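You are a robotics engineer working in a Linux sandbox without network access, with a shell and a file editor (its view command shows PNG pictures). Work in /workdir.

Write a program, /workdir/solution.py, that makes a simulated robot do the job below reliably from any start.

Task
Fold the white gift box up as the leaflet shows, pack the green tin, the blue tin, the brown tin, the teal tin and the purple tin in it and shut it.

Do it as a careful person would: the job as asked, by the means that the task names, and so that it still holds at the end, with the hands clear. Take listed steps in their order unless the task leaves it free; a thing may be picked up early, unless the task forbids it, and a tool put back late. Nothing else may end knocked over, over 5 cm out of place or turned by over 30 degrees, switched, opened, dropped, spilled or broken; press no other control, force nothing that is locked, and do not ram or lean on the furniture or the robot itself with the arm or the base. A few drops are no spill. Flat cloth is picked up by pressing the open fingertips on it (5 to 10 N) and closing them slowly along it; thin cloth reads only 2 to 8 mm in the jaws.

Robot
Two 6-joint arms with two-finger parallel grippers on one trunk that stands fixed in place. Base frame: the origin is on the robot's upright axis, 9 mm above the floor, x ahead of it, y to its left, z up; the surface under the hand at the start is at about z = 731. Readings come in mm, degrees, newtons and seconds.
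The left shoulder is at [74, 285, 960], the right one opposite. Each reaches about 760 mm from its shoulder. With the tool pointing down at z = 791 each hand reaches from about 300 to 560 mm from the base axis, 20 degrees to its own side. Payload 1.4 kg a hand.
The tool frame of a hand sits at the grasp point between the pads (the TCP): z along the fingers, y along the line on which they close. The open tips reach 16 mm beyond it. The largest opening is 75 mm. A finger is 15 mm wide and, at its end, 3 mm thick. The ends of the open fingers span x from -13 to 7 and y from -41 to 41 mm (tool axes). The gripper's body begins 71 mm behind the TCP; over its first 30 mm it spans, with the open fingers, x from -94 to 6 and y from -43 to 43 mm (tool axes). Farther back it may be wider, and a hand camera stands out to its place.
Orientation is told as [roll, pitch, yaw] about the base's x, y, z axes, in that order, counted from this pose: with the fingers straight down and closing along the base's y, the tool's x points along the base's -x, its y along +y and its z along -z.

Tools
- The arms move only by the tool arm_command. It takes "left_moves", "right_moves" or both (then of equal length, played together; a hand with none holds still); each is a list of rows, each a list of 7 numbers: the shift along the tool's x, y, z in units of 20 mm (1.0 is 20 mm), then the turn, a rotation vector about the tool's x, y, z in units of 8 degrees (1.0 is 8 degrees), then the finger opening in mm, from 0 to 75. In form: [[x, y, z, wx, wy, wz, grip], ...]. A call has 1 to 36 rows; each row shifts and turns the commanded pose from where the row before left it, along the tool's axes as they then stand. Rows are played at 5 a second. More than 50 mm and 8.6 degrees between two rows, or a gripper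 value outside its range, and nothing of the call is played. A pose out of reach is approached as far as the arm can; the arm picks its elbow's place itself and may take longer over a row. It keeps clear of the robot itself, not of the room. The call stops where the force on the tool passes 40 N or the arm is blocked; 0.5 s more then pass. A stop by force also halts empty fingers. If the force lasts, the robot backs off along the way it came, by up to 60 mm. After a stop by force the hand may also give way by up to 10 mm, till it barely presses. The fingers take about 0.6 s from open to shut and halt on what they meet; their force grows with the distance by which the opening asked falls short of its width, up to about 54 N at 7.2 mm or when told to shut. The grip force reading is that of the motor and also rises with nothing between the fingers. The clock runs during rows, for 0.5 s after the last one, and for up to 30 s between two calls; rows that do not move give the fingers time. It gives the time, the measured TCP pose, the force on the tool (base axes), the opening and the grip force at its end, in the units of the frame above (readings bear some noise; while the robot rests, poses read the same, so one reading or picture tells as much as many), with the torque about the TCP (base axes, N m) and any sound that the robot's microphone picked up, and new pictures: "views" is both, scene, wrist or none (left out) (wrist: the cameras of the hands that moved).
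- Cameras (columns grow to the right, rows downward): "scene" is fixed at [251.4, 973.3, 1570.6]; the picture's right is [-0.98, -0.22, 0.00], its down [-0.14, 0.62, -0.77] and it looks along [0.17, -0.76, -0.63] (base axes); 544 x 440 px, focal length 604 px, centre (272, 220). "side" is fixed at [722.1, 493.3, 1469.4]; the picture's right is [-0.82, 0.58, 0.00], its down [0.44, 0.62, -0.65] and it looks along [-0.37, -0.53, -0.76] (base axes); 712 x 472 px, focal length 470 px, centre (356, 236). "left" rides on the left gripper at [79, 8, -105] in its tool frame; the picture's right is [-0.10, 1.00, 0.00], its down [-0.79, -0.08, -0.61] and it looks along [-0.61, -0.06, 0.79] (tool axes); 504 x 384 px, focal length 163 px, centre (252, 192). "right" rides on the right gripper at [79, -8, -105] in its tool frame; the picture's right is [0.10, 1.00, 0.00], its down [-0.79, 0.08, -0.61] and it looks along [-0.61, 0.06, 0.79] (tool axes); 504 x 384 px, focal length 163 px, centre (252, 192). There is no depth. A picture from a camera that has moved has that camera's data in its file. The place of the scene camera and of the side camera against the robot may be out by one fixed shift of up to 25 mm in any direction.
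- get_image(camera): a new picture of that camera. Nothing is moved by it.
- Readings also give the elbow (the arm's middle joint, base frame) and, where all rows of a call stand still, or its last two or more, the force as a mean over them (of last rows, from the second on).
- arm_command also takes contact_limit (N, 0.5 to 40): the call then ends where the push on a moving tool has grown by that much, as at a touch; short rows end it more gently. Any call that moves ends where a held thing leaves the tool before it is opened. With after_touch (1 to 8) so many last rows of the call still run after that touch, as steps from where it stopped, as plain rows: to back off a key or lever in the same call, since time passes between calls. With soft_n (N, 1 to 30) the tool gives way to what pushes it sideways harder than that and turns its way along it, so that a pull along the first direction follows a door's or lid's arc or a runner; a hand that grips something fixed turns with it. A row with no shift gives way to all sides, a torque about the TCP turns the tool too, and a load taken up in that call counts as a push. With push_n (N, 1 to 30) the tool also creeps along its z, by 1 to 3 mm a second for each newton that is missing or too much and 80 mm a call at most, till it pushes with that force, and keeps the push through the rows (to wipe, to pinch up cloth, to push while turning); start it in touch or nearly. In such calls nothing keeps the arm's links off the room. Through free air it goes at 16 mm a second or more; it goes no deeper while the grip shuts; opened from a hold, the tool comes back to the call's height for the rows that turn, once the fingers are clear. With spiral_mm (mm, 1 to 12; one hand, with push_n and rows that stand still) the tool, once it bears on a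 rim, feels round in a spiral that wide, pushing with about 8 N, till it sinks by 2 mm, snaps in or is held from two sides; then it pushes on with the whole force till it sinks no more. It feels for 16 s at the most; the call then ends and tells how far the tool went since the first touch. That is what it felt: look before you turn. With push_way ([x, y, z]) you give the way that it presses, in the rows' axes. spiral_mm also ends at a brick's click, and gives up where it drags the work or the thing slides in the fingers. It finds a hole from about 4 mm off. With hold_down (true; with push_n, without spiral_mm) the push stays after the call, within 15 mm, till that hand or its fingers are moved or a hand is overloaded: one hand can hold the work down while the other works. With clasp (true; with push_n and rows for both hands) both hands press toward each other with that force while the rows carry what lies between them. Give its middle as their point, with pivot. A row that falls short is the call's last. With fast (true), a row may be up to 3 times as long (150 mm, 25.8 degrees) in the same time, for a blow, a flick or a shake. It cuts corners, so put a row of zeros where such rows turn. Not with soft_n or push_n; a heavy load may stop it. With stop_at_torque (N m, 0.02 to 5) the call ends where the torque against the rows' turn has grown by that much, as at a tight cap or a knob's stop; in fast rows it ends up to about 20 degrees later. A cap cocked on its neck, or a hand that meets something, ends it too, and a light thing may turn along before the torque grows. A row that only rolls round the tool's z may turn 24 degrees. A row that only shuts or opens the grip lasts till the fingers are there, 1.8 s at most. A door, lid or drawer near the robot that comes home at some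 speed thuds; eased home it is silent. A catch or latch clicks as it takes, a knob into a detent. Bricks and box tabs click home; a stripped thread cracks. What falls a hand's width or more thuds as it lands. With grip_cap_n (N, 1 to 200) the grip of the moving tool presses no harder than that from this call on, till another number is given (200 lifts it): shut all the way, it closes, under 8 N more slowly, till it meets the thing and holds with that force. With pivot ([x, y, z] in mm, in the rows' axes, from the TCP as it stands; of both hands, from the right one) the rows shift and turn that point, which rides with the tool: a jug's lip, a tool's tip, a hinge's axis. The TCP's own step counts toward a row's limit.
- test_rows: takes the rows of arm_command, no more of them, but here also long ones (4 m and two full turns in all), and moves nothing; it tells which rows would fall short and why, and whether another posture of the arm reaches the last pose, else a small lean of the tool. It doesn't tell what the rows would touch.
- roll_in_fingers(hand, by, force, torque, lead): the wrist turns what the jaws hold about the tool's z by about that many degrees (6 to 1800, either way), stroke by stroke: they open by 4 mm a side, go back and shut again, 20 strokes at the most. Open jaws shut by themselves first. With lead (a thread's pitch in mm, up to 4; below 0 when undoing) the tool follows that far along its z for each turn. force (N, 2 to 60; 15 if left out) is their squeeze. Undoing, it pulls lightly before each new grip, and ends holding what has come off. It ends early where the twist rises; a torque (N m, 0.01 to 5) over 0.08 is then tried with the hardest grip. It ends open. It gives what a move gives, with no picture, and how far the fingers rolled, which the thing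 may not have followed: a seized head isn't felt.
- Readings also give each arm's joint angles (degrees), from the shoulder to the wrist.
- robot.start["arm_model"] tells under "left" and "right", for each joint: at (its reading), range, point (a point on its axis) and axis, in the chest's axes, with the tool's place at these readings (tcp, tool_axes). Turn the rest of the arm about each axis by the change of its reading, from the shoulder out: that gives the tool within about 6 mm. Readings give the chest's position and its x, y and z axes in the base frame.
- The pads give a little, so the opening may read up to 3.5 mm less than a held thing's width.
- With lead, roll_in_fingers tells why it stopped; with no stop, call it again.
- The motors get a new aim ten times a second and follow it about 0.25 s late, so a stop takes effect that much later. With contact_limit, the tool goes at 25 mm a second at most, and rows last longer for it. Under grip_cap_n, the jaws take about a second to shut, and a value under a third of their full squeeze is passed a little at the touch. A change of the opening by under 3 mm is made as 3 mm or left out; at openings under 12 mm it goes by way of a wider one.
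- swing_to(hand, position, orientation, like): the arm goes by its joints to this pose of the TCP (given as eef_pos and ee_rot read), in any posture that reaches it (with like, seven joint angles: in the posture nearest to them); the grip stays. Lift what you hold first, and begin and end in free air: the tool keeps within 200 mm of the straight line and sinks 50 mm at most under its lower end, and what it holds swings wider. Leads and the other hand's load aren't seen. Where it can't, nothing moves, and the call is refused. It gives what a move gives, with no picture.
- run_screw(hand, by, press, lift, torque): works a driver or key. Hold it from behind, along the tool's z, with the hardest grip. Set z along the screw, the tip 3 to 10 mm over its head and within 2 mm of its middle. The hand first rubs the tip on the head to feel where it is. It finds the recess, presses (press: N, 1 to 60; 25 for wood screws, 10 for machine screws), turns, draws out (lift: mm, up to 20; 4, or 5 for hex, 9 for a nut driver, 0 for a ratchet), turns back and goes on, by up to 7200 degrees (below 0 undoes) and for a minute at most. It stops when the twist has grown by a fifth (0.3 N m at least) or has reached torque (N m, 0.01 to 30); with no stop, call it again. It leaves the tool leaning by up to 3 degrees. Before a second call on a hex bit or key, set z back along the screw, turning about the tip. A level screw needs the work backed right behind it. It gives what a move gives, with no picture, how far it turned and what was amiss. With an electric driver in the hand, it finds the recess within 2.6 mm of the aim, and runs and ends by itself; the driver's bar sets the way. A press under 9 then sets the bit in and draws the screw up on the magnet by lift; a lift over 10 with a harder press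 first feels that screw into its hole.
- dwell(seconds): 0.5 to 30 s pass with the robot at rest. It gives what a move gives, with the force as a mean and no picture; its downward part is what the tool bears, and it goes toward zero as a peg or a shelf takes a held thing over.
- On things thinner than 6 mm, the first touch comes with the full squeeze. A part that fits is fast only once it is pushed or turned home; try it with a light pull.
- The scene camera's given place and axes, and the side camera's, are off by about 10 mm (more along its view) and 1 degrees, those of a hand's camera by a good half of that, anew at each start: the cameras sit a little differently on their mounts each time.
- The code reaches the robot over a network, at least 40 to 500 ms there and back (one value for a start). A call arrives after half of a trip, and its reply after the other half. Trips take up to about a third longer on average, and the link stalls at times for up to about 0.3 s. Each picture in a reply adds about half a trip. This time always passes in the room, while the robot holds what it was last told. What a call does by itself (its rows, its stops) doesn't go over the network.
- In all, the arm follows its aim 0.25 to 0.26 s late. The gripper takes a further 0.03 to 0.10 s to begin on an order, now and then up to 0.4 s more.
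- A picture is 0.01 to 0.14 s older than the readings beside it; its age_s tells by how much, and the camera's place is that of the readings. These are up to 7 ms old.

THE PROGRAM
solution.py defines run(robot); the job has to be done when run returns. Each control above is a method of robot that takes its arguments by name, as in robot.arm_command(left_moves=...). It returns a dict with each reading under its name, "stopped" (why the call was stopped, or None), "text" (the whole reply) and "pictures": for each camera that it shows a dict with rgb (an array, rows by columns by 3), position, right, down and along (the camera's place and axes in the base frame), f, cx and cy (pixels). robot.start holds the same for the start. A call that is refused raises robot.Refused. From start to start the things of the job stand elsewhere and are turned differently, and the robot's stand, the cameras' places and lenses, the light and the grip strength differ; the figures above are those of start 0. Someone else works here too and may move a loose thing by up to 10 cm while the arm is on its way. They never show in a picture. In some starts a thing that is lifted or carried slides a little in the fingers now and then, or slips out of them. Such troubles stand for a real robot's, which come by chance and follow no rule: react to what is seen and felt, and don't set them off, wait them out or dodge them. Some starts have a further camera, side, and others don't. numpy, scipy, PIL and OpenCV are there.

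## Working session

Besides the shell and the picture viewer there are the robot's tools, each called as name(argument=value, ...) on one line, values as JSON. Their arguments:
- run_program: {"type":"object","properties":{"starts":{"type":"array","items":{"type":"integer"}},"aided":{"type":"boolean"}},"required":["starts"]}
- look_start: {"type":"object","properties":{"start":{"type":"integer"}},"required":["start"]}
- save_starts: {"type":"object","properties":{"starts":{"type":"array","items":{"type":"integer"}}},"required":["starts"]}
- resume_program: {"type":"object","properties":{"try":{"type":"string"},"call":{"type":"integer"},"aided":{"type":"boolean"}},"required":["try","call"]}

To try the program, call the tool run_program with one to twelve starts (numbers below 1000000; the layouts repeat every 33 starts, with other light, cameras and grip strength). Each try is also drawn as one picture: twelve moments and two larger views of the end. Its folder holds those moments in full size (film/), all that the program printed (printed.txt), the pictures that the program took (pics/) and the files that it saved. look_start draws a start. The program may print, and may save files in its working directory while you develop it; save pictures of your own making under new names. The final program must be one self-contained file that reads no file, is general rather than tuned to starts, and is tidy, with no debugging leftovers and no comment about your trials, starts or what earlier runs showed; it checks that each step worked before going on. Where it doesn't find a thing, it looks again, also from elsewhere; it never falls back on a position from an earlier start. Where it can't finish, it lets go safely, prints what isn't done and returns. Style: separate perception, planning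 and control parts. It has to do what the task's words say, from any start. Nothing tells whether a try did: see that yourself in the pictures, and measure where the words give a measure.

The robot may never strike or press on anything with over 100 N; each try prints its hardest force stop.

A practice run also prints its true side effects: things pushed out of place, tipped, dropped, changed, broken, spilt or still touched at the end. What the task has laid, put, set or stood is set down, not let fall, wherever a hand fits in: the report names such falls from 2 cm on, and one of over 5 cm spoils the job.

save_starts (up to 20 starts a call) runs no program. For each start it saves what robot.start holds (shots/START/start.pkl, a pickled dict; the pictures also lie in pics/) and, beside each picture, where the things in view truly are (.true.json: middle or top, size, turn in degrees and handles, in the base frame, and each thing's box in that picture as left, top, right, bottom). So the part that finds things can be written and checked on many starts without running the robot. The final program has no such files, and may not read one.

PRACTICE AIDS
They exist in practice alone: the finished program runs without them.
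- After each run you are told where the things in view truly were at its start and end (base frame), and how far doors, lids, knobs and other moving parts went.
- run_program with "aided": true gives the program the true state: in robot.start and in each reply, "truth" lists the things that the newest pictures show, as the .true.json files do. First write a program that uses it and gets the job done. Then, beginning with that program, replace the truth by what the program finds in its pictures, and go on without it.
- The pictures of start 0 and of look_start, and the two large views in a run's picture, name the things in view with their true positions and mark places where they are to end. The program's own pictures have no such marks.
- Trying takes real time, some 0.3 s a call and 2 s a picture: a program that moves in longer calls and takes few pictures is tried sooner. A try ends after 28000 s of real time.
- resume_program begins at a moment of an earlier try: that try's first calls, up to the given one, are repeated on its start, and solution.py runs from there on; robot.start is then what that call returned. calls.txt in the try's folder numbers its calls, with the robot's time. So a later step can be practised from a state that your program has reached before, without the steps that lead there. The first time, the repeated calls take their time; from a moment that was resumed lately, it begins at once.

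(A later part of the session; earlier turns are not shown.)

```bash
cd /workdir && cat src/e_plan.py src/f_ctl.py exp/lib1.py exp/e5.py
```

```text
# ---------------------------------------------------------------------------
# Planning
# ---------------------------------------------------------------------------

class Trouble(Exception):
    """A step can't be carried out."""


class Aim:
    """Where a tool truly is to be, its opening, and the force it is to push with."""

    def __init__(self, tool, gap, force=(0, 0, 0)):
        self.tool, self.gap, self.force = tool, gap, np.asarray(force, float)

    def toward(self, other, share):
        return Aim(blend(self.tool, other.tool, share), self.gap + share * (other.gap - self.gap),
                   self.force + share * (other.force - self.force))

    def placed(self, frame):
        return Aim(frame @ self.tool, self.gap, frame[:3, :3] @ self.force)


class Mark:
    """One moment of a stroke, in box axes: a spot of the hand lies on a point, the hand is swung
    from the attitude that the planner picks for the stroke, and some creases have new angles."""

    def __init__(self, point, spot, gap, force=(0, 0, 0), swing=None, angles=None):
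        self.point, self.spot, self.gap, self.force = np.asarray(point, float), np.asarray(spot, float), gap, force
        self.swing = np.eye(3) if swing is None else swing
        self.angles = angles or {}

    def tools(self, attitudes):
        tools = np.zeros(attitudes.shape[:-2] + (4, 4))
        tools[..., :3, :3] = self.swing @ attitudes
        tools[..., :3, 3] = self.point - tools[..., :3, :3] @ self.spot
        tools[..., 3, 3] = 1
        return tools

    def aim(self, attitude):
        return Aim(self.tools(attitude), self.gap, self.force)


class Option:
    """One way to make a stroke: its marks, the attitudes to choose from (with what each costs),
    and the panels that the fingers may come close to."""

    def __init__(self, hand, marks, attitudes, touching, cost=0.0, **details):
        self.hand, self.marks, self.touching, self.details = hand, marks, touching, details
        self.attitudes, self.costs = attitudes[0], attitudes[1] + cost


def attitudes(facings, pitches, rolls, cost=lambda facing, pitch, roll: 0.0):
    grid = [(facing, pitch, roll) for facing in facings for pitch in pitches for roll in rolls]
    turns = Rotation.from_euler("ZXY", [(facing, roll, -pitch) for facing, pitch, roll in grid], degrees=True)
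    return turns.as_matrix() @ np.diag([-1.0, 1, -1]), np.array([cost(*angles) for angles in grid])


def block_distance(points, low, high):
    return np.linalg.norm(np.maximum(0, np.maximum(low - points, points - high)), axis=-1)


def sphere_gaps(centres, radii, others):
    """Least gap between each set of spheres and the other spheres (x, y, z, radius)."""
    if not len(others):
        return np.full(centres.shape[:-2], 1e3)
    squares = (centres ** 2).sum(-1)[..., None] - 2 * centres @ others[:, :3].T + (others[:, :3] ** 2).sum(1)
    return (np.sqrt(np.maximum(squares, 0)) - radii[:, None] - others[:, 3]).min((-1, -2))


class Planner:
    """Picks hand attitudes and ways that stay in reach and clear of the robot, the room and the box."""

    TRUNK = [(vec(-160, -450, 800), vec(160, 450, 850)), (vec(-80, -25, 0), vec(-15, 25, 1500)),
             (vec(10, 250, 850), vec(110, 350, 1000)), (vec(10, -350, 850), vec(110, -250, 1000))]
    ARMS_APART = 18

    def __init__(self, arms, box, angles, clutter, screen):
        self.arms, self.box, self.angles, self.clutter, self.screen = arms, box, angles, clutter, screen

    def spheres(self, hand, tool, gap):
        return np.column_stack(self.arms[hand].hull(tool, gap))

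    def clearances(self, hand, tools, gap, angles=None, touching=(), others=()):
        """How far (mm) tool poses stay from each kind of hindrance."""
        arm = self.arms[hand]
        centres, radii = arm.hull(tools, gap)
        depth = arm.hand_hull(gap)[:, 2]
        near, near_radii = centres[:, :len(depth)], radii[:len(depth)]
        bulky = depth < (-35 if touching else 50)
        frames, to_box = panel_frames({**self.angles, **(angles or {})}), np.full(len(tools), 1e3)
        for name, panel in PANELS.items():
            local = apply(inverse(self.box @ frames[name]), centres)
            gaps = block_distance(local, panel.outline.min(0), panel.outline.max(0)) - radii - CARD / 2
            if name in touching:
                gaps[:, np.flatnonzero(~bulky)] = 1e3
            to_box = np.minimum(to_box, gaps.min(1))
        own = np.linalg.norm(near[:, :, None] - centres[:, None, -4:], axis=-1) - near_radii[:, None] - radii[-4:]
        return {"reach": arm.solve(tools)[1] - 4, "box": to_box,
                "bench": (near[..., 2] - near_radii)[:, bulky].min(1) - self.box[2, 3] - 2,
                "trunk": np.minimum(own.min((1, 2)) - 15, np.min(
                    [(block_distance(centres, *block) - radii)[:, :-4].min(1) for block in self.TRUNK], 0) - 16),
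                "things": sphere_gaps(near, near_radii, self.clutter) - 2,
                "screen": (self.screen(centres) - radii).min(1) - 5,
                "other arm": sphere_gaps(centres, radii, others) - self.ARMS_APART}

    @staticmethod
    def strain(clearances):
        """A cost that grows as clearances shrink, and steeply where they are used up."""
        scales = {"reach": 6, "box": 4, "bench": 4, "trunk": 10, "things": 6, "screen": 10, "other arm": 14}
        return sum(np.exp(-np.maximum(gap, 0) / scales[kind]) + np.maximum(-gap, 0) for kind, gap in clearances.items())

    def rank(self, options, others=None, keep=40):
        """The best choices of option and attitude, cheapest first."""
        choices = []
        for option in options:
            hand, costs = option.hand, option.costs.astype(float)
            tools = np.array([self.box @ mark.tools(option.attitudes) for mark in option.marks])
            alive = np.flatnonzero(self.arms[hand].solve(tools)[1].min(0) > 2)
            least = {}
            for mark, at_mark in zip(option.marks, tools):
                if len(alive):
                    here = self.clearances(hand, at_mark[alive], mark.gap, mark.angles, option.touching,
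                                           (others or {}).get(hand, ()))
                    fair = np.min(list(here.values()), 0) > -6
                    least = {kind: np.minimum(gap, least.get(kind, gap))[fair] for kind, gap in here.items()}
                    alive = alive[fair]
            if len(alive):
                total = costs[alive] + self.strain(least)
                choices += [SimpleNamespace(hand=hand, attitude=option.attitudes[alive[k]], cost=total[k],
                                            marks=option.marks, tools=tools[:, alive[k]],
                                            least={kind: gap[k] for kind, gap in least.items()}, **option.details)
                            for k in np.argsort(total)[:keep]]
        return sorted(choices, key=lambda choice: choice.cost)

    def swept(self, choice):
        return np.vstack([self.spheres(choice.hand, tool, mark.gap) for tool, mark in zip(choice.tools, choice.marks)])

    def best(self, options, others=None):
        choices = self.rank(options, others, keep=1)
        if not choices:
            raise Trouble("no hand can get there")
        return choices[0]

    def best_pair(self, options, helpers):
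        """The cheapest pair of a stroke and a helping pose of the other hand that keep clear of each other."""
        helping = self.rank(helpers)
        helping = {hand: [choice for choice in helping if choice.hand != hand][:600] for hand in HANDS}
        hulls = {hand: np.array([self.spheres(c.hand, c.tools[-1], c.marks[-1].gap) for c in helping[hand]])
                 for hand in HANDS}
        best = (np.inf, None, None)
        for choice in self.rank(options, keep=12)[:80]:
            if not helping[choice.hand] or choice.cost + helping[choice.hand][0].cost > best[0] - 0.05:
                continue
            hull = hulls[choice.hand]
            gaps = np.min([sphere_gaps(hull[..., :3], hull[0, :, 3], self.spheres(choice.hand, tool, mark.gap))
                           for tool, mark in zip(choice.tools, choice.marks)], 0) - self.ARMS_APART
            total = choice.cost + self.strain({"other arm": gaps}) + [c.cost for c in helping[choice.hand]]
            if total.min() < best[0]:
                choice.least["other arm"] = gaps[total.argmin()]
                best = (total.min(), choice, helping[choice.hand][total.argmin()])
        if best[0] > 14:
            raise Trouble("the two hands can't get there together")
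        return best[1:]

    def way(self, hand, start, goal, gap, others):
        """Tool poses along a clear way between two poses, straight in joint space between a few corners."""
        arm, random = self.arms[hand], np.random.default_rng(0)
        first, last = arm.solve(start)[0], arm.solve(goal)[0]

        def rate(corners):
            corners = [first, *corners, last]
            joints = np.vstack([np.linspace(a, b, int(np.abs((b - a) * (1, 1, 1, 0.6, 0.5, 0.3)).max() / 1.5) + 2)[1:]
                                for a, b in zip(corners, corners[1:])])
            tools = arm.chain(joints)[0]
            gone = np.cumsum(np.linalg.norm(np.diff(np.vstack([first, joints]), axis=0), axis=1))
            room = np.minimum(14, 1.5 * np.minimum(gone, gone[-1] - gone))
            gaps = self.clearances(hand, tools, gap, others=others)
            short = sum(np.maximum(0, np.minimum(ends[kind][(gone > gone[-1] / 2) * 1], 0) * (1 - room / 14)
                                   + room * (kind != "reach") - gaps[kind]) for kind in gaps)
            return short.max() + 0.1 * short.mean() + gone[-1] / 60, short.max(), corners[1:-1], tools

        def raised(tool, height):
            return np.clip(arm.solve(pose(None, (0, 0, height)) @ tool)[0], *inside)

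        ends = self.clearances(hand, np.array([start, goal]), gap, others=others)
        inside = arm.limits[:, 0] + 6, arm.limits[:, 1] - 6
        best = rate([])
        if best[1] > 1:
            top = max(start[2, 3], goal[2, 3])
            best = min([best] + [rate([raised(start, level - start[2, 3]), raised(goal, level - goal[2, 3])])
                                 for level in top + vec(0, 30, 70, 130)], key=lambda rated: rated[0])
        for attempt in range(400):
            if best[1] < 2 + attempt / 50:
                return best[3]
            corners = best[2] or [first + (last - first) * share for share in (0.3, 0.7)]
            size = random.choice([3, 8, 20]) * vec(1, 1, 1, 1.3, 1.3, 2)
            shared = random.normal(size=6) * size
            best = min(best, rate([np.clip(corner + shared * random.integers(2) + 0.5 * random.normal(size=6) * size,
                                           *inside) for corner in corners]), key=lambda rated: rated[0])
        raise Trouble(f"the {hand} hand has no clear way")

# ---------------------------------------------------------------------------
# Control
# ---------------------------------------------------------------------------

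class Rig:
    """Turns aims into rows, making up for the arms' errors, friction and softness."""

    STIFFNESS = np.radians([80, 80, 80, 40, 12, 12])
    FRICTION = vec(0.15, 0.4, 0.38, 0.25, 0.27, 0.25)

    def __init__(self, robot):
        self.robot, self.reply = robot, robot.start
        self.arms = {name: ArmModel(name, robot.start) for name in HANDS}
        self.estimator = Estimator(self.arms)
        self.commanded = {name: tool_reading(self.reply, name) for name in HANDS}
        self.lag = {name: np.zeros(6) for name in HANDS}
        self.trim = {name: np.zeros(6) for name in HANDS}
        self.aim = {name: Aim(self.tool(name), self.gap(name)) for name in HANDS}
        self.wanted = {name: self.joints(name) for name in HANDS}

    def joints(self, name):
        return self.arms[name].solve(tool_reading(self.reply, name))[0]

    def tool(self, name):
        return self.estimator.tool(name, self.joints(name))

    def gap(self, name):
        return self.reply[name + "_finger_gap"]

    def force(self, name):
        return np.array(self.reply.get(name + "_mean force", self.reply[name + "_contact_force"]))

    def view(self, camera):
        pictures = self.reply.get("pictures") or {}
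        if camera not in pictures:
            pictures = self.robot.get_image(camera=camera)["pictures"]
        return View(camera, pictures[camera], {name: self.joints(name) for name in HANDS},
                    {name: self.gap(name) for name in HANDS})

    def _command_for(self, name, aim):
        arm, joints = self.arms[name], self.estimator.readings_for(name, aim.tool)
        travel = joints - self.wanted[name]
        self.wanted[name] = joints
        self.lag[name] = np.clip(self.lag[name] + travel / 0.3, -1, 1)
        self.trim[name] *= np.exp(-np.abs(travel).max() / 10)
        push = arm.torques(joints, apply(aim.tool, (0, 0, FINGER_END)), aim.force) / self.STIFFNESS
        return arm.chain(joints + self.FRICTION * self.lag[name] + self.trim[name] + push)[0]

    def _rows(self, aims):
        """Rows for each hand that lead to its next aim."""
        goals = {name: self._command_for(name, aim) for name, aim in aims.items()}
        count = max(steps_between(self.commanded[name], goal, 48, 8.4) for name, goal in goals.items())
        rows = [{} for _ in range(count)]
        for name, goal in goals.items():
            first = self.commanded[name]
            for k, row in enumerate(rows, 1):
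                here, there = self.commanded[name], blend(first, goal, k / count)
                row[name] = [*(apply(inverse(here), there[:3, 3]) / 20).tolist(),
                             *(rotation_between(here, there) / 8).tolist(), float(np.clip(aims[name].gap, 0, OPEN))]
                self.commanded[name] = there
        return rows

    def play(self, paths, stride=30.0, sweep=7.5):
        """Lead each hand through its aims, at most `stride` mm and `sweep` degrees a row."""
        rows = []
        for leg in range(max(map(len, paths.values()))):
            ends = {name: path[min(leg, len(path) - 1)] for name, path in paths.items()}
            count = max(max(steps_between(self.aim[name].tool, end.tool, stride, sweep),
                            int(np.ceil(abs(end.gap - self.aim[name].gap) / max(stride, 4)))) for name, end in ends.items())
            for k in range(1, count + 1):
                rows += self._rows({name: self.aim[name].toward(end, k / count) for name, end in ends.items()})
            self.aim.update(ends)
        for first in range(0, len(rows), 36):
            before = {name: self.joints(name) for name in paths}
            self.reply = self.robot.arm_command(
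                **{name + "_moves": [row[name] for row in rows[first:first + 36]] for name in paths})
            for name in paths:
                self.estimator.arm_moved(name, np.abs(self.joints(name) - before[name]).max())
            if self.reply["stopped"] or "out of reach" in self.reply["text"]:
                for name in paths:
                    self.commanded[name] = tool_reading(self.reply, name)
                    self.aim[name] = Aim(self.tool(name), self.aim[name].gap)
                raise Trouble(self.reply["stopped"] or "a pose was out of reach")

    def miss(self, name):
        return apply(self.aim[name].tool, (0, 0, FINGER_END)) - apply(self.tool(name), (0, 0, FINGER_END))

    def settle(self, name, tolerance=1.5, tries=3):
        """Take out what friction has left between a free hand and its aim."""
        for _ in range(tries):
            if np.linalg.norm(self.miss(name)) < tolerance:
                return
            self.trim[name] += 0.7 * np.clip(self.wanted[name] - self.joints(name), -2, 2)
            self.play({name: [self.aim[name]]})

import time,pickle
DRY=False
np.set_printoptions(suppress=True,precision=1,linewidth=200)
TN={'left side':'side-','right side':'side+','left front ear':'front ear-','right front ear':'front ear+','left back ear':'back ear-','right back ear':'back ear+','front wall':'front','wall top':'rim','inner wall':'inner','back wall':'back','lid':'lid','left lid wing':'wing-','right lid wing':'wing+','lid flap':'flap'}
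def f1(v): return '['+' '.join(f'{x:.1f}' for x in v)+']'
def f0(v): return '['+' '.join(f'{x:.0f}' for x in v)+']'
class Spy:
    def __init__(s,robot):
        s.r=robot;s.start=robot.start;s.Refused=robot.Refused;s.n=0;s.ang={};s.tins=[t['centre'] for t in robot.start.get('truth',[]) if t['name']=='tin'];s.take(robot.start)
    def take(s,r):
        for t in r.get('truth',[]):
            if t['name']=='white gift box':
                s.B=pose(turn(EZ,t['yaw']),[*t['centre'][:2],t['foot_top_z'][0]]); s.bt=f0([*t['centre'],t['yaw'],t['tilt']])
            elif 'now' in t and t['name'][15:] in TN: s.ang[TN[t['name'][15:]]]=t['now']
    def __getattr__(s,k):
        def f(**kw):
            r=getattr(s.r,k)(**kw);s.n+=1;s.take(r)
            extra=[l for l in r['text'].split('\n') if not l.startswith(('left_','right_','time_s','chest','left joints allow','right joints allow','taken'))]
            if extra: print('   !!',s.n,extra)
            return r
        return f
class Dev:
    def __init__(s,robot):
        s.spy=Spy(robot);s.rig=Rig(s.spy);s.E=E=s.rig.estimator;B=s.spy.B
        E.reset(E.blocks['place'],[*B[:3,3],azimuth(B[:3,0])],[2,2,2,1])
        s.side={h:0 for h in HANDS};s.views=[];s.B0=B
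        if DRY: return
        for h in HANDS: E.see_fingers(s.rig.view(h));E.see_box(s.rig.view(h))
    def go(s,tag='',stride=30,sweep=7.5,look=False,**paths):
        B=s.E.box()
        for h,p in paths.items():
            m=min(s.rig.arms[h].solve(B@a.tool)[1] for a in (p if isinstance(p,list) else [p]))
            if m<3: print('   MARGIN',h,round(m))
        s.rig.play({h:[a.placed(B) for a in (p if isinstance(p,list) else [p])] for h,p in paths.items()},stride,sweep)
        if look: s.look(*paths)
        if tag: s.log(tag,paths)
    def planner(s):
        n=s.B0[:3,:3]@unit(vec(1,0,-.6));o=apply(s.B0,(235,0,0))
        return Planner(s.rig.arms,s.E.box(),s.E.angles(),np.array([[*c,29] for c in s.spy.tins]).reshape(-1,4),lambda p:(o-p)@n)
    def others(s):
        P=s.planner();return {h:P.spheres(o,s.rig.tool(o),s.rig.gap(o)) for h,o in (HANDS,HANDS[::-1])}
    def travel(s,h,aim):
        t=s.planner().way(h,s.rig.aim[h].tool,aim.tool,max(aim.gap,s.rig.aim[h].gap),s.others()[h])
        s.rig.play({h:[Aim(x,aim.gap) for x in t[2::3]]+[aim]})
    def park(s,*hands):
        for h in hands or HANDS: s.travel(h,Aim(tool_at((330,330 if h=='left' else -330,s.E.box()[2,3]+190),attitude(0)),75))
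    def to(s,c,mark,tag='',look=True):
        s.travel(c.hand,mark.aim(c.attitude).placed(s.E.box()))
        if look: s.look(c.hand)
        if tag: s.log(tag,[c.hand])
    def do(s,c,marks,tag='',**kw):
        s.side[c.hand]=np.sign(marks[-1].spot[1])
        s.go(tag,**kw,**{c.hand:[m.aim(c.attitude) for m in marks]})
    def look(s,*hands):
        s.E.expect_shift(*((3,1.5,s.spy.B) if np.linalg.norm((s.E.box()-s.spy.B)[:2,3])>4 or abs(rotation_between(s.E.box(),s.spy.B)[2])>2 else (1.5,.7)))
        for k,v in s.spy.ang.items():
            if abs(v)>.5 or abs(s.E.angles()[k])>.5: s.E.expect_angle(k,v,1.)
        for h in hands if not DRY else []:
            v=s.rig.view(h);st=(s.E.state.copy(),s.E.covariance.copy());q=s.E.see_box(v);s.views.append((s.spy.n,{k:x for k,x in vars(v).items() if k!='grey'},dict(s.spy.ang),st,(s.E.state.copy(),s.E.covariance.copy())))
            if q<.8: print('   quality',h,round(q,2))
    def log(s,tag,hands):
        Bi=inverse(s.E.box());o=f'{s.spy.n} {tag}'
        for h in hands:
            sp=finger_spot(s.side[h],s.rig.gap(h))
            o+=f' | {h[0]} aim{f0(apply(Bi@s.rig.aim[h].tool,sp))} at{f1(apply(Bi@s.rig.tool(h),sp))} F{f0(Bi[:3,:3]@s.rig.force(h))} g{s.rig.gap(h):.0f}'
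        print(o,s.spy.bt,' '.join(f'{k}={v:.0f}' for k,v in s.spy.ang.items() if abs(v)>0.6))
def A(p,R,gap,side=0,F=(0,0,0),x=0.,z=16.): return Aim(tool_at(p,R,finger_spot(side,gap,x,z)),gap,F)
def run(robot):
    d=Dev(robot)
    try: exp(d)
    except Exception:
        import traceback; print(' '.join(l.strip() for l in traceback.format_exc().split('\n')[-7:] if '^^' not in l)[-210:])
    pickle.dump((dict(robot.start),d.views),open('views.pkl','wb'))
    print(' '*3100+'.')
LAY={0:(331,12),1:(359,98),2:(355,39),3:(254,113),4:(376,1),5:(378,47),6:(488,249),7:(283,291),8:(515,-77),9:(447,173),10:(461,123),11:(278,198),12:(357,147),13:(396,85),14:(323,41),15:(464,189),16:(502,-14),17:(397,7),18:(395,252),19:(509,-41),20:(362,14),21:(487,-22),22:(322,139),23:(328,74),24:(386,190),25:(487,22),26:(373,61),27:(392,181),28:(487,117),29:(452,29),30:(332,172),31:(416,241)}
def layout(d): return min(LAY,key=lambda k:np.linalg.norm(d.spy.B[:2,3]-LAY[k]))
def tell(*cs):
    for c in cs:
        e=Rotation.from_matrix(c.attitude@np.diag([-1.,1,-1])).as_euler('ZXY',degrees=True)
        print('   plan',c.hand,'fpr',f0([e[0],-e[2],e[1]]),'at',f0(c.marks[-1].point),f'cost {c.cost:.2f}',' '.join(f'{k}={v:.0f}' for k,v in c.least.items() if v<25))
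def holds(points,angles,gap=60,hands=HANDS,touch=('floor',)):
    att=attitudes(range(-120,121,20),(0,15,30),(0,) if gap else (-30,-15,0,15,30),lambda f,p,r:0)
    return [Option(h,[Mark((*p,3),(5,0,FINGER_END),gap,angles=a) for a in angles],att,touch,p=p) for h in hands for p in points]
def hold(d,c,F):
    m=c.marks[-1]
    d.to(c,Mark(m.point+(0,0,20),m.spot,m.gap))
    d.do(c,[Mark(m.point,m.spot,m.gap)]+[Mark(m.point,m.spot,m.gap,(0,0,-F*k)) for k in (.3,.6,1,1)],'hold',stride=5)
def unhold(d,c):
    m=c.marks[-1]
    d.do(c,[Mark(m.point,m.spot,m.gap),Mark(m.point+(0,0,40),m.spot,m.gap)],'free',stride=8,look=True)
def why(P,options,others=None,n=3):
    out=[]
    for o in options:
        tools=np.array([P.box@m.tools(o.attitudes) for m in o.marks])
        G=[P.clearances(o.hand,t,m.gap,m.angles,o.touching,(others or {}).get(o.hand,())) for m,t in zip(o.marks,tools)]
        L={k:np.min([g[k] for g in G],0) for k in G[0]};c=P.strain(L)+o.costs;i=c.argmin()
        out.append(SimpleNamespace(hand=o.hand,attitude=o.attitudes[i],cost=c[i],marks=o.marks,least={f'{k}@{np.argmin([g[k][i] for g in G])}':v[i] for k,v in L.items()}))
    tell(*sorted(out,key=lambda c:c.cost)[:n])
def exp(d):
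    d.park();Planner.ARMS_APART=35
    roll,N=5,6
    def lift(Y,side,r,th,n=0,up=0,h=0):
        u=vec(-np.cos(np.radians(th)),0,np.sin(np.radians(th)));g=50
        return Mark(vec(91.5,Y,h)+r*u,finger_spot(side,g),g,-n*u+(0,0,up),turn(EY,-min(th,5)))
    opts=[Option(h,[lift(Y,s,227,th) for th in (0,20,35)],attitudes([90*s],(0,),[-s*roll]),list(PANELS),Y=Y,s=s) for h,s in (('left',-1),('right',1)) for Y in (0,20,40)]
    hs=[Option(h,[Mark((116,y,3),(5,0,FINGER_END),0)],attitudes(range(-120,121,20),(20,35),(-20,-10,0,10,20)),list(PANELS)) for h in HANDS for y in (0,20)]
    c,hc=d.planner().best_pair(opts,hs);tell(c,hc)
    hold(d,hc,16)
    F=lambda *a,**k:lift(c.Y,c.s,*a,**k)
    d.to(c,F(234,0,h=20),'over')
    d.do(c,[F(233,0)]+[F(233,0,up=-3)]*2,'down',stride=4)
    d.do(c,[F(225,0,0,up=-3)]+[F(225,0,N,up=-4)]*2,'in',stride=3)
    for th in (2,5,10,15,20,25,30,35):
        d.do(c,[F(224,th,N,up=0)],f't{th}',stride=8)
    unhold(d,hc)
    d.do(c,[F(250,35)],'off')
    for k in range(3): d.rig.robot.dwell(seconds=10);d.log('wait',[])
    d.rig.view('side')
```

```bash
cd /workdir && cat src/d_see.py && cat dry.py dev.py mont.py exp/e6.py
```

```text
# ---------------------------------------------------------------------------
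# Perception
# ---------------------------------------------------------------------------

class View:
    """One picture with its lens and the arm readings that go with it."""

    def __init__(self, name, picture, joints, gaps):
        self.name, self.joints, self.gaps = name, joints, gaps
        self.rgb = np.asarray(picture["rgb"], np.uint8)
        self.stated = camera_pose(picture)
        self.focal = picture["f"]
        self.centre = vec(picture["cx"], picture["cy"]) - 0.5
        self.grey = cv2.GaussianBlur(self.rgb.astype(np.float32) @ np.float32([0.55, 0.4, 0.05]), (0, 0), 0.7)

    def project(self, points):
        return self.centre + self.focal * points[..., :2] / np.maximum(points[..., 2:], 1.0)

    def rays(self, pixels):
        flat = (np.asarray(pixels, float) - self.centre) / self.focal
        return np.concatenate([flat, np.ones_like(flat[..., :1])], -1)

    def shows(self, points, border=3):
        pixels = self.project(points)
        size = self.grey.shape[::-1]
        return (points[..., 2] > 15) & ((pixels > border) & (pixels < np.subtract(size, border + 1))).all(-1)

    def normal_rates(self, points, normals):
        """Pixels moved along each picture normal per mm that a point moves (camera axes)."""
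        depth = points[:, 2:]
        return self.focal / depth * np.c_[normals, -(normals * points[:, :2] / depth).sum(1)]


def sample(image, pixels, how=cv2.INTER_LINEAR):
    pixels = np.clip(pixels, -1e4, 1e4).astype(np.float32)
    flat = pixels.reshape(len(pixels), -1, 2)
    values = cv2.remap(image, flat[..., 0], flat[..., 1], how, borderMode=cv2.BORDER_REPLICATE)
    return values.reshape(pixels.shape[:-1] + image.shape[2:])


def nearest_steps(grey, pixels, normals, spread, either_way):
    """Offset along each normal of the likeliest step from bright to dark, and its contrast."""
    reach = int(min(30, np.ceil(2.5 * spread.max()))) + 2
    offsets = np.arange(-reach - 2, reach + 3)
    along = np.c_[-normals[:, 1], normals[:, 0]][:, None]
    line = pixels[:, None] + offsets[:, None] * normals[:, None]
    profile = sum(sample(grey, line + shift * along) for shift in (-1.5, 0, 1.5)) / 3
    drop = profile[:, :-2] - profile[:, 2:]
    drop = np.where(either_way[:, None], np.abs(drop), drop)
    before, here, after = drop[:, :-2], drop[:, 1:-1], drop[:, 2:]
    contrast = np.maximum(here, 0) / (np.maximum(profile[:, :-4], profile[:, 4:]) + 15)
    merit = np.sqrt(np.minimum(contrast, 0.3)) * np.exp(-0.5 * (offsets[2:-2] / (1.5 * spread[:, None] + 1)) ** 2)
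    rows, best = np.arange(len(pixels)), np.argmax(merit * (here >= before) * (here >= after), 1)
    a, b, c = before[rows, best], here[rows, best], after[rows, best]
    return offsets[best + 2] + np.clip(0.5 * (a - c) / (a - 2 * b + c - 1e-6), -1, 1), contrast[rows, best]


def robust_step(rates, misses, weights, tolerance, prior_information, current):
    """One Gauss-Newton step that lets outliers fade; gives the step and the information."""
    step = np.zeros(len(current))
    for widen in (2.0, 1.4, 1.0, 1.0):
        fade = 1 / (1 + ((misses - rates @ step) / (widen * tolerance)) ** 2) ** 2
        weighted = rates.T * (weights * fade)
        information = weighted @ rates + prior_information
        step = np.linalg.solve(information, weighted @ misses - prior_information @ current)
    return step, information


class BoxEdges:
    """Points along the cut edges and creases of the blank, and which of them a camera sees."""

    SPACING, GRID, CORNER = 5.0, 2.0, vec(-140, -195)

    def __init__(self):
        self.names = list(PANELS)
        rows = []
        for index, panel in enumerate(PANELS.values()):
            for edge in panel.free_edges:
                rows += self._along(panel.outline[edge], panel.outline[edge + 1], index, False)
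            if panel.parent:
                rows += self._along(panel.outline[-1], panel.outline[0], index, True)
        for x0, x1, y0, y1 in SLOTS:
            rows += self._along(vec(x1 - 2, y0, CARD / 2), vec(x0 + 2, y0, CARD / 2), 0, False)
            rows += self._along(vec(x0 + 2, y1, CARD / 2), vec(x1 - 2, y1, CARD / 2), 0, False)
        self.points, self.outward, self.panel, self.crease = (np.array(column) for column in zip(*rows))
        self.parent = np.array([self.names.index(p.parent or "floor") for p in PANELS.values()])
        self.carries = np.eye(len(self.names), dtype=bool)
        for index in range(1, len(self.names)):
            self.carries[index] |= self.carries[self.parent[index]]
        self.labels = np.full((int(560 * self.GRID), int(280 * self.GRID)), 255, np.uint8)
        for index, panel in enumerate(PANELS.values()):
            cv2.fillPoly(self.labels, [self._cells(panel.outline)], index)
        for x0, x1, y0, y1 in SLOTS:
            cv2.fillPoly(self.labels, [self._cells(np.array([(x0, y0), (x1, y0), (x1, y1), (x0, y1)]))], 255)

    def _along(self, a, b, index, crease):
        count = max(1, round(np.linalg.norm(b - a) / self.SPACING))
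        return [(a + (k + 0.5) / count * (b - a), np.cross(unit(b - a), EZ), index, crease) for k in range(count)]

    def _cells(self, points):
        cells = np.round((points[..., :2] - self.CORNER) * self.GRID)
        return np.clip(cells, 0, np.subtract(self.labels.shape[::-1], 1)).astype(np.int32)

    def hits(self, frames, eye, points):
        """For each panel and ray from the eye through a point: how far behind the point they meet."""
        rays = unit(points - eye)
        origins = np.einsum("pji,pj->pi", frames[:, :3, :3], eye - frames[:, :3, 3])
        local = rays @ frames[:, :3, :3]
        depth = (CARD / 2 - origins[:, 2:]) / np.where(np.abs(local[..., 2]) < 1e-6, 1e-6, local[..., 2])
        cells = self._cells(origins[:, None] + depth[..., None] * local)
        met = (self.labels[cells[..., 1], cells[..., 0]] == np.arange(len(frames))[:, None]) & (depth > 0)
        return np.where(met, depth - np.linalg.norm(points - eye, axis=1), np.inf)

    def visible(self, frames, eye, chosen=slice(None)):
        """Index, place and outward direction of the points in sight; the card's half thickness
        as a vector where its cut face shows; and whether more card lies behind them."""
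        index = np.arange(len(self.points))[chosen]
        panel, crease = self.panel[index], self.crease[index]
        own, parent = frames[panel], frames[self.parent[panel]]
        points = np.einsum("nij,nj->ni", own[:, :3, :3], self.points[index]) + own[:, :3, 3]
        outward = np.einsum("nij,nj->ni", own[:, :3, :3], self.outward[index])
        face, parent_face = own[:, :3, 2], parent[:, :3, 2]
        to_eye = unit(eye - points)
        facing, parent_facing = (face * to_eye).sum(1), (parent_face * to_eye).sum(1)
        aside = unit(np.cross(np.cross(face, outward), to_eye))
        aside *= np.sign((aside * outward).sum(1))[:, None]
        cut_shows = ((outward * to_eye).sum(1) > 0) & ~crease
        ridge = crease & (facing * parent_facing < 0)
        near = np.sign(facing)[:, None] * face * CARD / 2
        bend = (face * parent_face).sum(1)
        corner = (near + np.sign(parent_facing)[:, None] * parent_face * CARD / 2) / np.maximum(1 + bend, 0.7)[:, None]
        points = points + np.where(ridge[:, None], aside * CARD * 0.43,
                                   np.where(crease[:, None], corner, near * ~cut_shows[:, None]))
        depth = self.hits(frames, eye, points + aside * np.where(cut_shows, 2.5, 1.2)[:, None])
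        columns = np.arange(len(index))
        depth[panel, columns] = np.inf
        depth[self.parent[panel[crease]], columns[crease]] = np.inf
        depth = depth.min(0)
        keep = (depth > np.where(crease, -1, 4)) & ~(crease & (bend > 0.9))
        on_card = np.isfinite(depth) | (crease & ~ridge)
        return index[keep], points[keep], aside[keep], (near * cut_shows[:, None])[keep], on_card[keep]


class Estimator:
    """A Kalman filter over the box's place and creases and the errors of the arms and cameras,
    fed by the edges of the box in the pictures."""

    PLAY = vec(0.2, 0.15, 0.25, 0.6, 0.5, 0.4)
    ROCK = vec(0.3, 0.15, 0.15)
    FINGER_OUTLINE = np.array([(7.1, 23.4, -57), (7, 21.6, -49.2), (6.6, 6.4, -12), (6.3, 1.8, 14.6),
                               (6.3, 0, 14.6), (-7.6, 0, 14.6), (-17.6, 0, 4), (-39.4, 0, -30)])

    def __init__(self, arms):
        self.arms, self.edges = arms, BoxEdges()
        self.blocks, means, spreads = {}, [], []
        parts = [("place", np.zeros(4), np.ones(4)), ("rock", np.zeros(3), self.ROCK),
                 ("angles", np.zeros(len(CREASES)), np.full(len(CREASES), 0.05))]
        for name in HANDS:
            parts += [((name, "offset"), np.zeros(6), vec(1.3, 0.8, 0.9, 2.3, 2.3, 1.5)),
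                      ((name, "sag"), vec(0, 0.03, 0.15, 0.3, 0.3, 0), vec(0.01, 0.06, 0.15, 0.3, 0.4, 0.01)),
                      ((name, "play"), np.zeros(6), self.PLAY),
                      ((name, "slack"), np.zeros(3), np.full(3, 2.0)),
                      ((name, "mount"), np.zeros(6), vec(3, 3, 6, 0.45, 0.45, 0.45))]
        parts += [((name, "mount"), np.zeros(6), vec(13, 13, 18, 0.8, 0.8, 0.8)) for name in ("scene", "side")]
        for key, mean, spread in parts:
            self.blocks[key] = np.arange(len(means), len(means) + len(mean))
            means += list(mean)
            spreads += list(spread)
        self.state, self.covariance = np.array(means), np.diag(np.square(spreads))
        self.clutter = np.zeros((0, 4))

    def part(self, key, state=None):
        return (self.state if state is None else state)[self.blocks[key]]

    def reset(self, indices, values, spreads):
        self.covariance[indices, :] = self.covariance[:, indices] = 0
        self.covariance[indices, indices] = np.square(spreads)
        self.state[indices] = values

    def box(self, state=None):
        """The box's axes as it lies flat on the bench."""
        x, y, z, yaw = self.part("place", state)
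        return pose(turn(EZ, yaw), (x, y, z))

    def angles(self):
        return dict(zip(CREASES, self.part("angles")))

    def angle_spread(self, name):
        index = self.blocks["angles"][CREASES.index(name)]
        return np.sqrt(self.covariance[index, index])

    def expect_angle(self, name, degrees, spread):
        self.reset(self.blocks["angles"][CREASES.index(name)], degrees, spread)

    def expect_shift(self, millimetres, degrees, box=None):
        indices = self.blocks["place"][[0, 1, 3]]
        self.covariance[indices, indices] += np.square([millimetres, millimetres, degrees])
        if box is not None:
            self.state[indices] = box[0, 3], box[1, 3], azimuth(box[:3, 0])

    def arm_moved(self, name, joint_travel):
        indices = self.blocks[name, "play"]
        kept = 0.9 * np.exp(-joint_travel / 40)
        self.state[indices] *= kept
        self.covariance[indices, :] *= kept
        self.covariance[:, indices] *= kept
        self.covariance[indices, indices] += (1 - kept ** 2) * self.PLAY ** 2

    def joint_error(self, name, joints, state=None):
        return (self.part((name, "offset"), state) + self.part((name, "play"), state)
                + self.part((name, "sag"), state) * self.arms[name].weight_torques(joints))

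    def tool(self, name, joints, state=None):
        """Where a tool truly is at these joint readings."""
        tool = self.arms[name].chain(joints + self.joint_error(name, joints, state))[0]
        return tool @ pose(None, self.part((name, "slack"), state))

    def readings_for(self, name, tool):
        """The joint readings at which a tool truly stands at this pose."""
        joints = self.arms[name].solve(tool @ pose(None, -self.part((name, "slack"))))[0]
        return joints - self.joint_error(name, joints)

    def mount(self, name, state=None):
        return self.arms[name].camera @ twist(self.part((name, "mount"), state))

    def camera(self, view, state=None):
        if view.name in HANDS:
            return self.tool(view.name, view.joints[view.name], state) @ self.mount(view.name, state)
        return view.stated @ twist(self.part((view.name, "mount"), state))

    def _camera_in_box(self, view, state=None):
        return inverse(self.box(state) @ twist(np.r_[0, 0, self.part("rock", state), 0])) @ self.camera(view, state)

    def hidden(self, view):
        """Mask of the pixels that the robot or a tin covers."""
        mask = np.zeros(view.grey.shape, np.uint8)
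        to_camera = inverse(self.camera(view))
        spheres = [self.clutter]
        for name in HANDS:
            if name == view.name:
                mask |= self._own_hand(view)
            else:
                centres, radii = self.arms[name].hull(self.tool(name, view.joints[name]), view.gaps[name])
                spheres.append(np.c_[centres, radii + 5])
        spheres = np.vstack(spheres)
        centres = apply(to_camera, spheres[:, :3])
        rows, columns = mask.shape
        rays = unit(view.rays(np.stack(np.meshgrid(np.arange(2, columns, 4), np.arange(2, rows, 4)), -1)))
        grazing = np.sqrt(np.maximum((centres ** 2).sum(1) - spheres[:, 3] ** 2, 1))
        covered = (rays @ centres.T > grazing).any(-1).astype(np.uint8)
        return mask | cv2.resize(covered, (columns, rows), interpolation=cv2.INTER_NEAREST)

    def _own_hand(self, view):
        mask = np.zeros(view.grey.shape, np.uint8)
        opening = (0, view.gaps[view.name] / 2, 0)
        tip = np.array([(7, 0, 16), (-8, 0, 16), (7, 2, 16), (7, 7, -12), (7, 0, -12), (-30, 0, -12)]) + opening
        root = np.array([(7, 7, -12), (-30, 0, -12), (7, 23, -49), (7, 25, -62), (7, 0, -62),
                         (-85, 0, -52), (-85, 24, -66)]) + opening
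        body = np.array([(x, y, z) for x in (7, -94) for y in (-45, 45) for z in (-58, -85)]
                        + [(-15, y, -150) for y in (-30, 30)])
        for piece in (tip, root, tip * (1, -1, 1), root * (1, -1, 1), body):
            pixels = view.project(apply(inverse(self.mount(view.name)), piece))
            cv2.fillConvexPoly(mask, cv2.convexHull(pixels.astype(np.int32)), 1)
        return cv2.dilate(mask, np.ones((9, 9), np.uint8))

    def see_fingers(self, view):
        """Find how a hand's camera sits on its mount from the outline of its fingers."""
        points, along = [], []
        for edge, count in enumerate((5, 12, 12, 2, 0, 6, 8)):
            a, b = self.FINGER_OUTLINE[edge:edge + 2] + (0, view.gaps[view.name] / 2, 0)
            points += [a + (k + 0.5) / count * (b - a) for k in range(count)]
            along += [unit(b - a)] * count
        points = np.vstack([points, np.multiply(points, (1, -1, 1))])
        along = np.vstack([along, np.multiply(along, (-1, 1, -1))])
        indices = self.blocks[view.name, "mount"]
        prior = self.covariance[np.ix_(indices, indices)] + np.diag(np.square([0.2, 0.2, 0.4, 0.03, 0.03, 0.1]))
        change = np.zeros(6)
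        for spread in (6, 4, 3, 2, 1.2, 0.8, 0.6):
            to_camera = inverse(self.mount(view.name) @ twist(change))
            local = apply(to_camera, points)
            pixels = view.project(local)
            normals = unit(view.project(apply(to_camera, points + 0.1 * along)) - pixels)[:, ::-1] * (1, -1)
            misses, contrast = nearest_steps(view.grey, pixels, normals, np.full(len(pixels), spread),
                                             np.zeros(len(pixels), bool))
            rate = view.normal_rates(local, normals)
            step, information = robust_step(-np.c_[rate, np.radians(np.cross(local, rate))], misses,
                                            (contrast > 0.08) / spread ** 2, spread, np.linalg.inv(prior), change)
            change += step
        quality = np.mean((np.abs(misses) < 1) & (contrast > 0.08))
        if quality > 0.6:
            self._absorb(np.eye(len(self.state))[indices], prior, change, information)
        return quality

    def _absorb(self, rates, prior, change, information):
        gain = self.covariance @ rates.T @ np.linalg.inv(prior)
        self.state += gain @ change
        self.covariance -= gain @ (prior - np.linalg.inv(information)) @ gain.T
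        self.covariance = (self.covariance + self.covariance.T) / 2

    def _view_rates(self, view, camera):
        """How the camera's pose against the box, and the creases, follow from the state."""
        rates = np.zeros((6 + len(CREASES), len(self.state)))
        rates[6:, self.blocks["angles"]] = np.eye(len(CREASES))
        for key, indices in self.blocks.items():
            if key in ("place", "rock") or key[0] == view.name:
                for index in indices:
                    state = self.state.copy()
                    state[index] += 0.01
                    moved = self._camera_in_box(view, state)
                    rates[:6, index] = np.r_[apply(inverse(camera), moved[:3, 3]), rotation_between(camera, moved)] / 0.01
        return rates

    def _outline(self, view, hidden, camera, angles, chosen=slice(None)):
        """The box's edge points in a picture, as the model has them."""
        frames = np.array(list(panel_frames(dict(zip(CREASES, angles))).values()))
        index, points, aside, thickness, on_card = self.edges.visible(frames, camera[:3, 3], chosen)
        to_camera = inverse(camera)
        keep = view.shows(apply(to_camera, points))
        cells = np.round(view.project(apply(to_camera, points[keep]))).astype(int)
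        keep[keep] = hidden[cells[:, 1], cells[:, 0]] == 0
        local = apply(to_camera, points[keep])
        normals = unit((aside[keep] @ camera[:3, :3])[:, :2])
        rate = view.normal_rates(local, normals)
        return SimpleNamespace(frames=frames, panel=self.edges.panel[index[keep]], points=points[keep], local=local,
                               pixels=view.project(local), normals=normals, rate=rate, on_card=on_card[keep],
                               crease=self.edges.crease[index[keep]],
                               band=np.abs((rate * (thickness[keep] @ camera[:3, :3])).sum(1)))

    def _outline_rates(self, outline, camera):
        columns = [-outline.rate, -np.radians(np.cross(outline.local, outline.rate))]
        rate = outline.rate @ camera[:3, :3].T
        for index, name in enumerate(CREASES, 1):
            frame, panel = outline.frames[index], PANELS[name]
            motion = np.cross(frame[:3, :3] @ panel.axis, outline.points - apply(frame, panel.hinge))
            columns.append(np.radians((motion * rate).sum(1)) * self.edges.carries[outline.panel, index])
        return np.column_stack(columns)

    def see_box(self, view):
        """Fit the box to a picture and take the result in; gives the share of edges that fit."""
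        hidden, start = self.hidden(view), self._camera_in_box(view)
        rates = self._view_rates(view, start)
        noise = np.r_[0.4, 0.4, 0.6, 0.1, 0.1, 0.1, np.minimum(1.0, [self.angle_spread(n) for n in CREASES])]
        prior = rates @ self.covariance @ rates.T + np.diag(noise ** 2)
        change = np.zeros(len(prior))
        for narrowing in (1.0, 0.7, 0.45, 0.28, 0.15, 0.07, 0.03, 0.0):
            camera = start @ twist(change[:6])
            outline = self._outline(view, hidden, camera, self.part("angles") + change[6:])
            if len(outline.pixels) < 25:
                return 0.0
            slopes = self._outline_rates(outline, camera)
            spread = np.minimum(narrowing * np.sqrt(((slopes @ prior) * slopes).sum(1)), 14) + 0.6 + 0.4 * outline.band
            misses, contrast = nearest_steps(view.grey, outline.pixels, outline.normals, spread, outline.on_card)
            misses -= 0.6 * np.clip(misses, -outline.band, outline.band)
            trust = np.clip(contrast / np.where(outline.on_card, 0.06, 0.12) - 0.3, 0, 1) / (1 + outline.on_card)
            step, information = robust_step(slopes, misses, 0.5 * trust / spread ** 2, spread,
                                            np.linalg.inv(prior), change)
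            change += step
        fits = (np.abs(misses) < 1.2 + 0.4 * outline.band) & (trust > 0.1)
        quality = np.average(fits, weights=np.where(outline.on_card, 0.2, 1))
        self.last = (view, hidden, outline, fits)  # DEV
        if quality > 0.45:
            self._absorb(rates, prior, change, information)
        return quality

import sys,pickle,json,glob,time,os
src=open('/workdir/solution.py').read();exec(compile(src,'solution.py','exec'));DRY=True
class Fake:
    Refused=RuntimeError
    def __init__(s,n):
        s.start=pickle.load(open(f'/workdir/shots/{n}/start.pkl','rb'))
        s.start['truth']=json.load(open(glob.glob(f'/workdir/shots/{n}/pics/*side.true.json')[0]))['things']
        s.r={k:v for k,v in s.start.items() if k!='pictures'};s.r.update(text='time_s',stopped=None)
    def arm_command(s,**kw):
        s.r=dict(s.r)
        for h in HANDS:
            T=tool_reading(s.r,h)
            for row in kw.get(h+'_moves',[]):
                T=T@twist(np.r_[np.multiply(row[:3],20),np.multiply(row[3:6],8)]);s.r[h+'_finger_gap']=row[6]
            s.r[h+'_eef_pos']=T[:3,3];s.r[h+'_ee_rot']=Rotation.from_matrix(T[:3,:3]@np.diag([-1.,1,-1])).as_euler('xyz',degrees=True)
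        return s.r
    def dwell(s,**k): return s.r
    get_image=dwell
os.chdir('/tmp')
if '-q' in sys.argv: Dev.log=lambda *a:None
for n in [a for a in sys.argv[1:] if a[0]!='-']:
    t=time.time();print('== dry',n);exp(Dev(Fake(int(n))));print('time',round(time.time()-t,1))
import pickle,sys,glob,json,time
for f in sorted(glob.glob('/workdir/src/*.py')): exec(compile(open(f).read(),f,'exec'))
np.set_printoptions(suppress=True,precision=1,linewidth=200)
def draw_last(E,k=2):
    v,hid,o,fits=E.last
    I=cv2.resize(v.rgb[...,::-1],None,fx=k,fy=k,interpolation=cv2.INTER_CUBIC)
    for p,f,c in zip(o.pixels,fits,o.on_card):
        cv2.circle(I,tuple(int(round(x)) for x in (p+.5)*k-.5),1,((255,200,0) if c else (0,255,0)) if f else ((255,0,255) if c else (0,0,255)),-1)
    return I
def grid(ims,cols,out='/workdir/v/m.png'):
    h=max(i.shape[0] for i in ims);w=max(i.shape[1] for i in ims)
    W=np.zeros((h*-(-len(ims)//cols),w*cols,3),np.uint8)
    for k,i in enumerate(ims): W[k//cols*h:k//cols*h+i.shape[0],k%cols*w:k%cols*w+i.shape[1]]=i
    cv2.imwrite(out,W)
def draw_hull(pic,arms,tools,gaps,k=1.5):
    I=cv2.resize(np.asarray(pic['rgb'])[...,::-1],None,fx=k,fy=k);I=(255*(I/255.)**.6).astype(np.uint8);C=inverse(camera_pose(pic))
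    for h in tools:
        c,r=arms[h].hull(tools[h],gaps[h]);c=apply(C,c)
        for p,rr in list(zip(c,r))[28:]:
            if p[2]>50: cv2.circle(I,(int(k*(pic['cx']+pic['f']*p[0]/p[2])),int(k*(pic['cy']+pic['f']*p[1]/p[2]))),int(k*pic['f']*rr/p[2]),(0,255,0) if h=='left' else (0,0,255),1)
    return I
import sys
from PIL import Image, ImageDraw
# mont.py out cols scale files...
out,cols,sc=sys.argv[1],int(sys.argv[2]),float(sys.argv[3]); fs=sys.argv[4:]
ims=[Image.open(f).convert('RGB') for f in fs]
ims=[i.resize((int(i.width*sc),int(i.height*sc)),Image.LANCZOS) for i in ims]
w=max(i.width for i in ims);h=max(i.height for i in ims)
W=Image.new('RGB',(cols*w,-(-len(ims)//cols)*h))
for k,i in enumerate(ims):
    ImageDraw.Draw(i).text((2,2),fs[k].split('/')[-1],fill=(255,255,0)); W.paste(i,((k%cols)*w,(k//cols)*h))
W.save(out)
def exp(d):
    rig=d.rig;rng=np.random.default_rng(1);out=[]
    d.park();z0=d.E.box()[2,3]
    def probe(h,T,dirn,gap,kind,step=6):
        here=rig.commanded[h];up=T.copy();up[2,3]=max(T[2,3],z0+150)
        Ts=[up]+[pose(None,dirn*step*k)@T for k in range(34)];rows=[]
        for there in Ts:
            rows.append([*(apply(inverse(here),there[:3,3])/20).tolist(),*(rotation_between(here,there)/8).tolist(),gap]);here=there
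        try: t=rig.robot.r.test_rows(**{h+'_moves':rows})['text']
        except Exception as e: t='ERR '+str(e)
        o=[x for x in HANDS if x!=h][0]
        out.append((kind,h,Ts,gap,t,tool_reading(rig.reply,o),rig.gap(o)))
    n=0
    while n<220:
        h=HANDS[n%2];s=1 if h=='left' else -1
        R=attitude(-s*rng.uniform(-40,150),rng.uniform(-25,45),rng.uniform(-55,55))
        T=tool_at((330,s*rng.uniform(-130,330),z0+rng.choice([0,20,60,120,200])),R)
        if rig.arms[h].solve(T)[1]<3 or rig.arms[h].solve(pose(None,(-120,0,0))@T)[1]<3: continue
        probe(h,T,-EX,float(rng.choice([0,75])),'body');n+=1
    for p,R in (((380,60),attitude(-60,20)),((330,0),attitude(-100,0,20)),((430,40),attitude(0,30,-20))):
        d.travel('left',Aim(tool_at((*p,z0+30),R),30))
        n=0
        while n<50:
            R=attitude(rng.uniform(-40,150),rng.uniform(-25,45),rng.uniform(-45,45));u=heading(rng.uniform(30,150))
            T=tool_at(vec(*p,z0+rng.choice([10,50,130]))-270*u,R)
            if rig.arms['right'].solve(T)[1]<3 or rig.arms['right'].solve(pose(None,200*u)@T)[1]<3: continue
            probe('right',T,u,float(rng.choice([0,75])),'arm',8);n+=1
    pickle.dump(out,open('probes.pkl','wb'))
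    for o in out[:3]+out[-3:]: print(o[4][:600])
```

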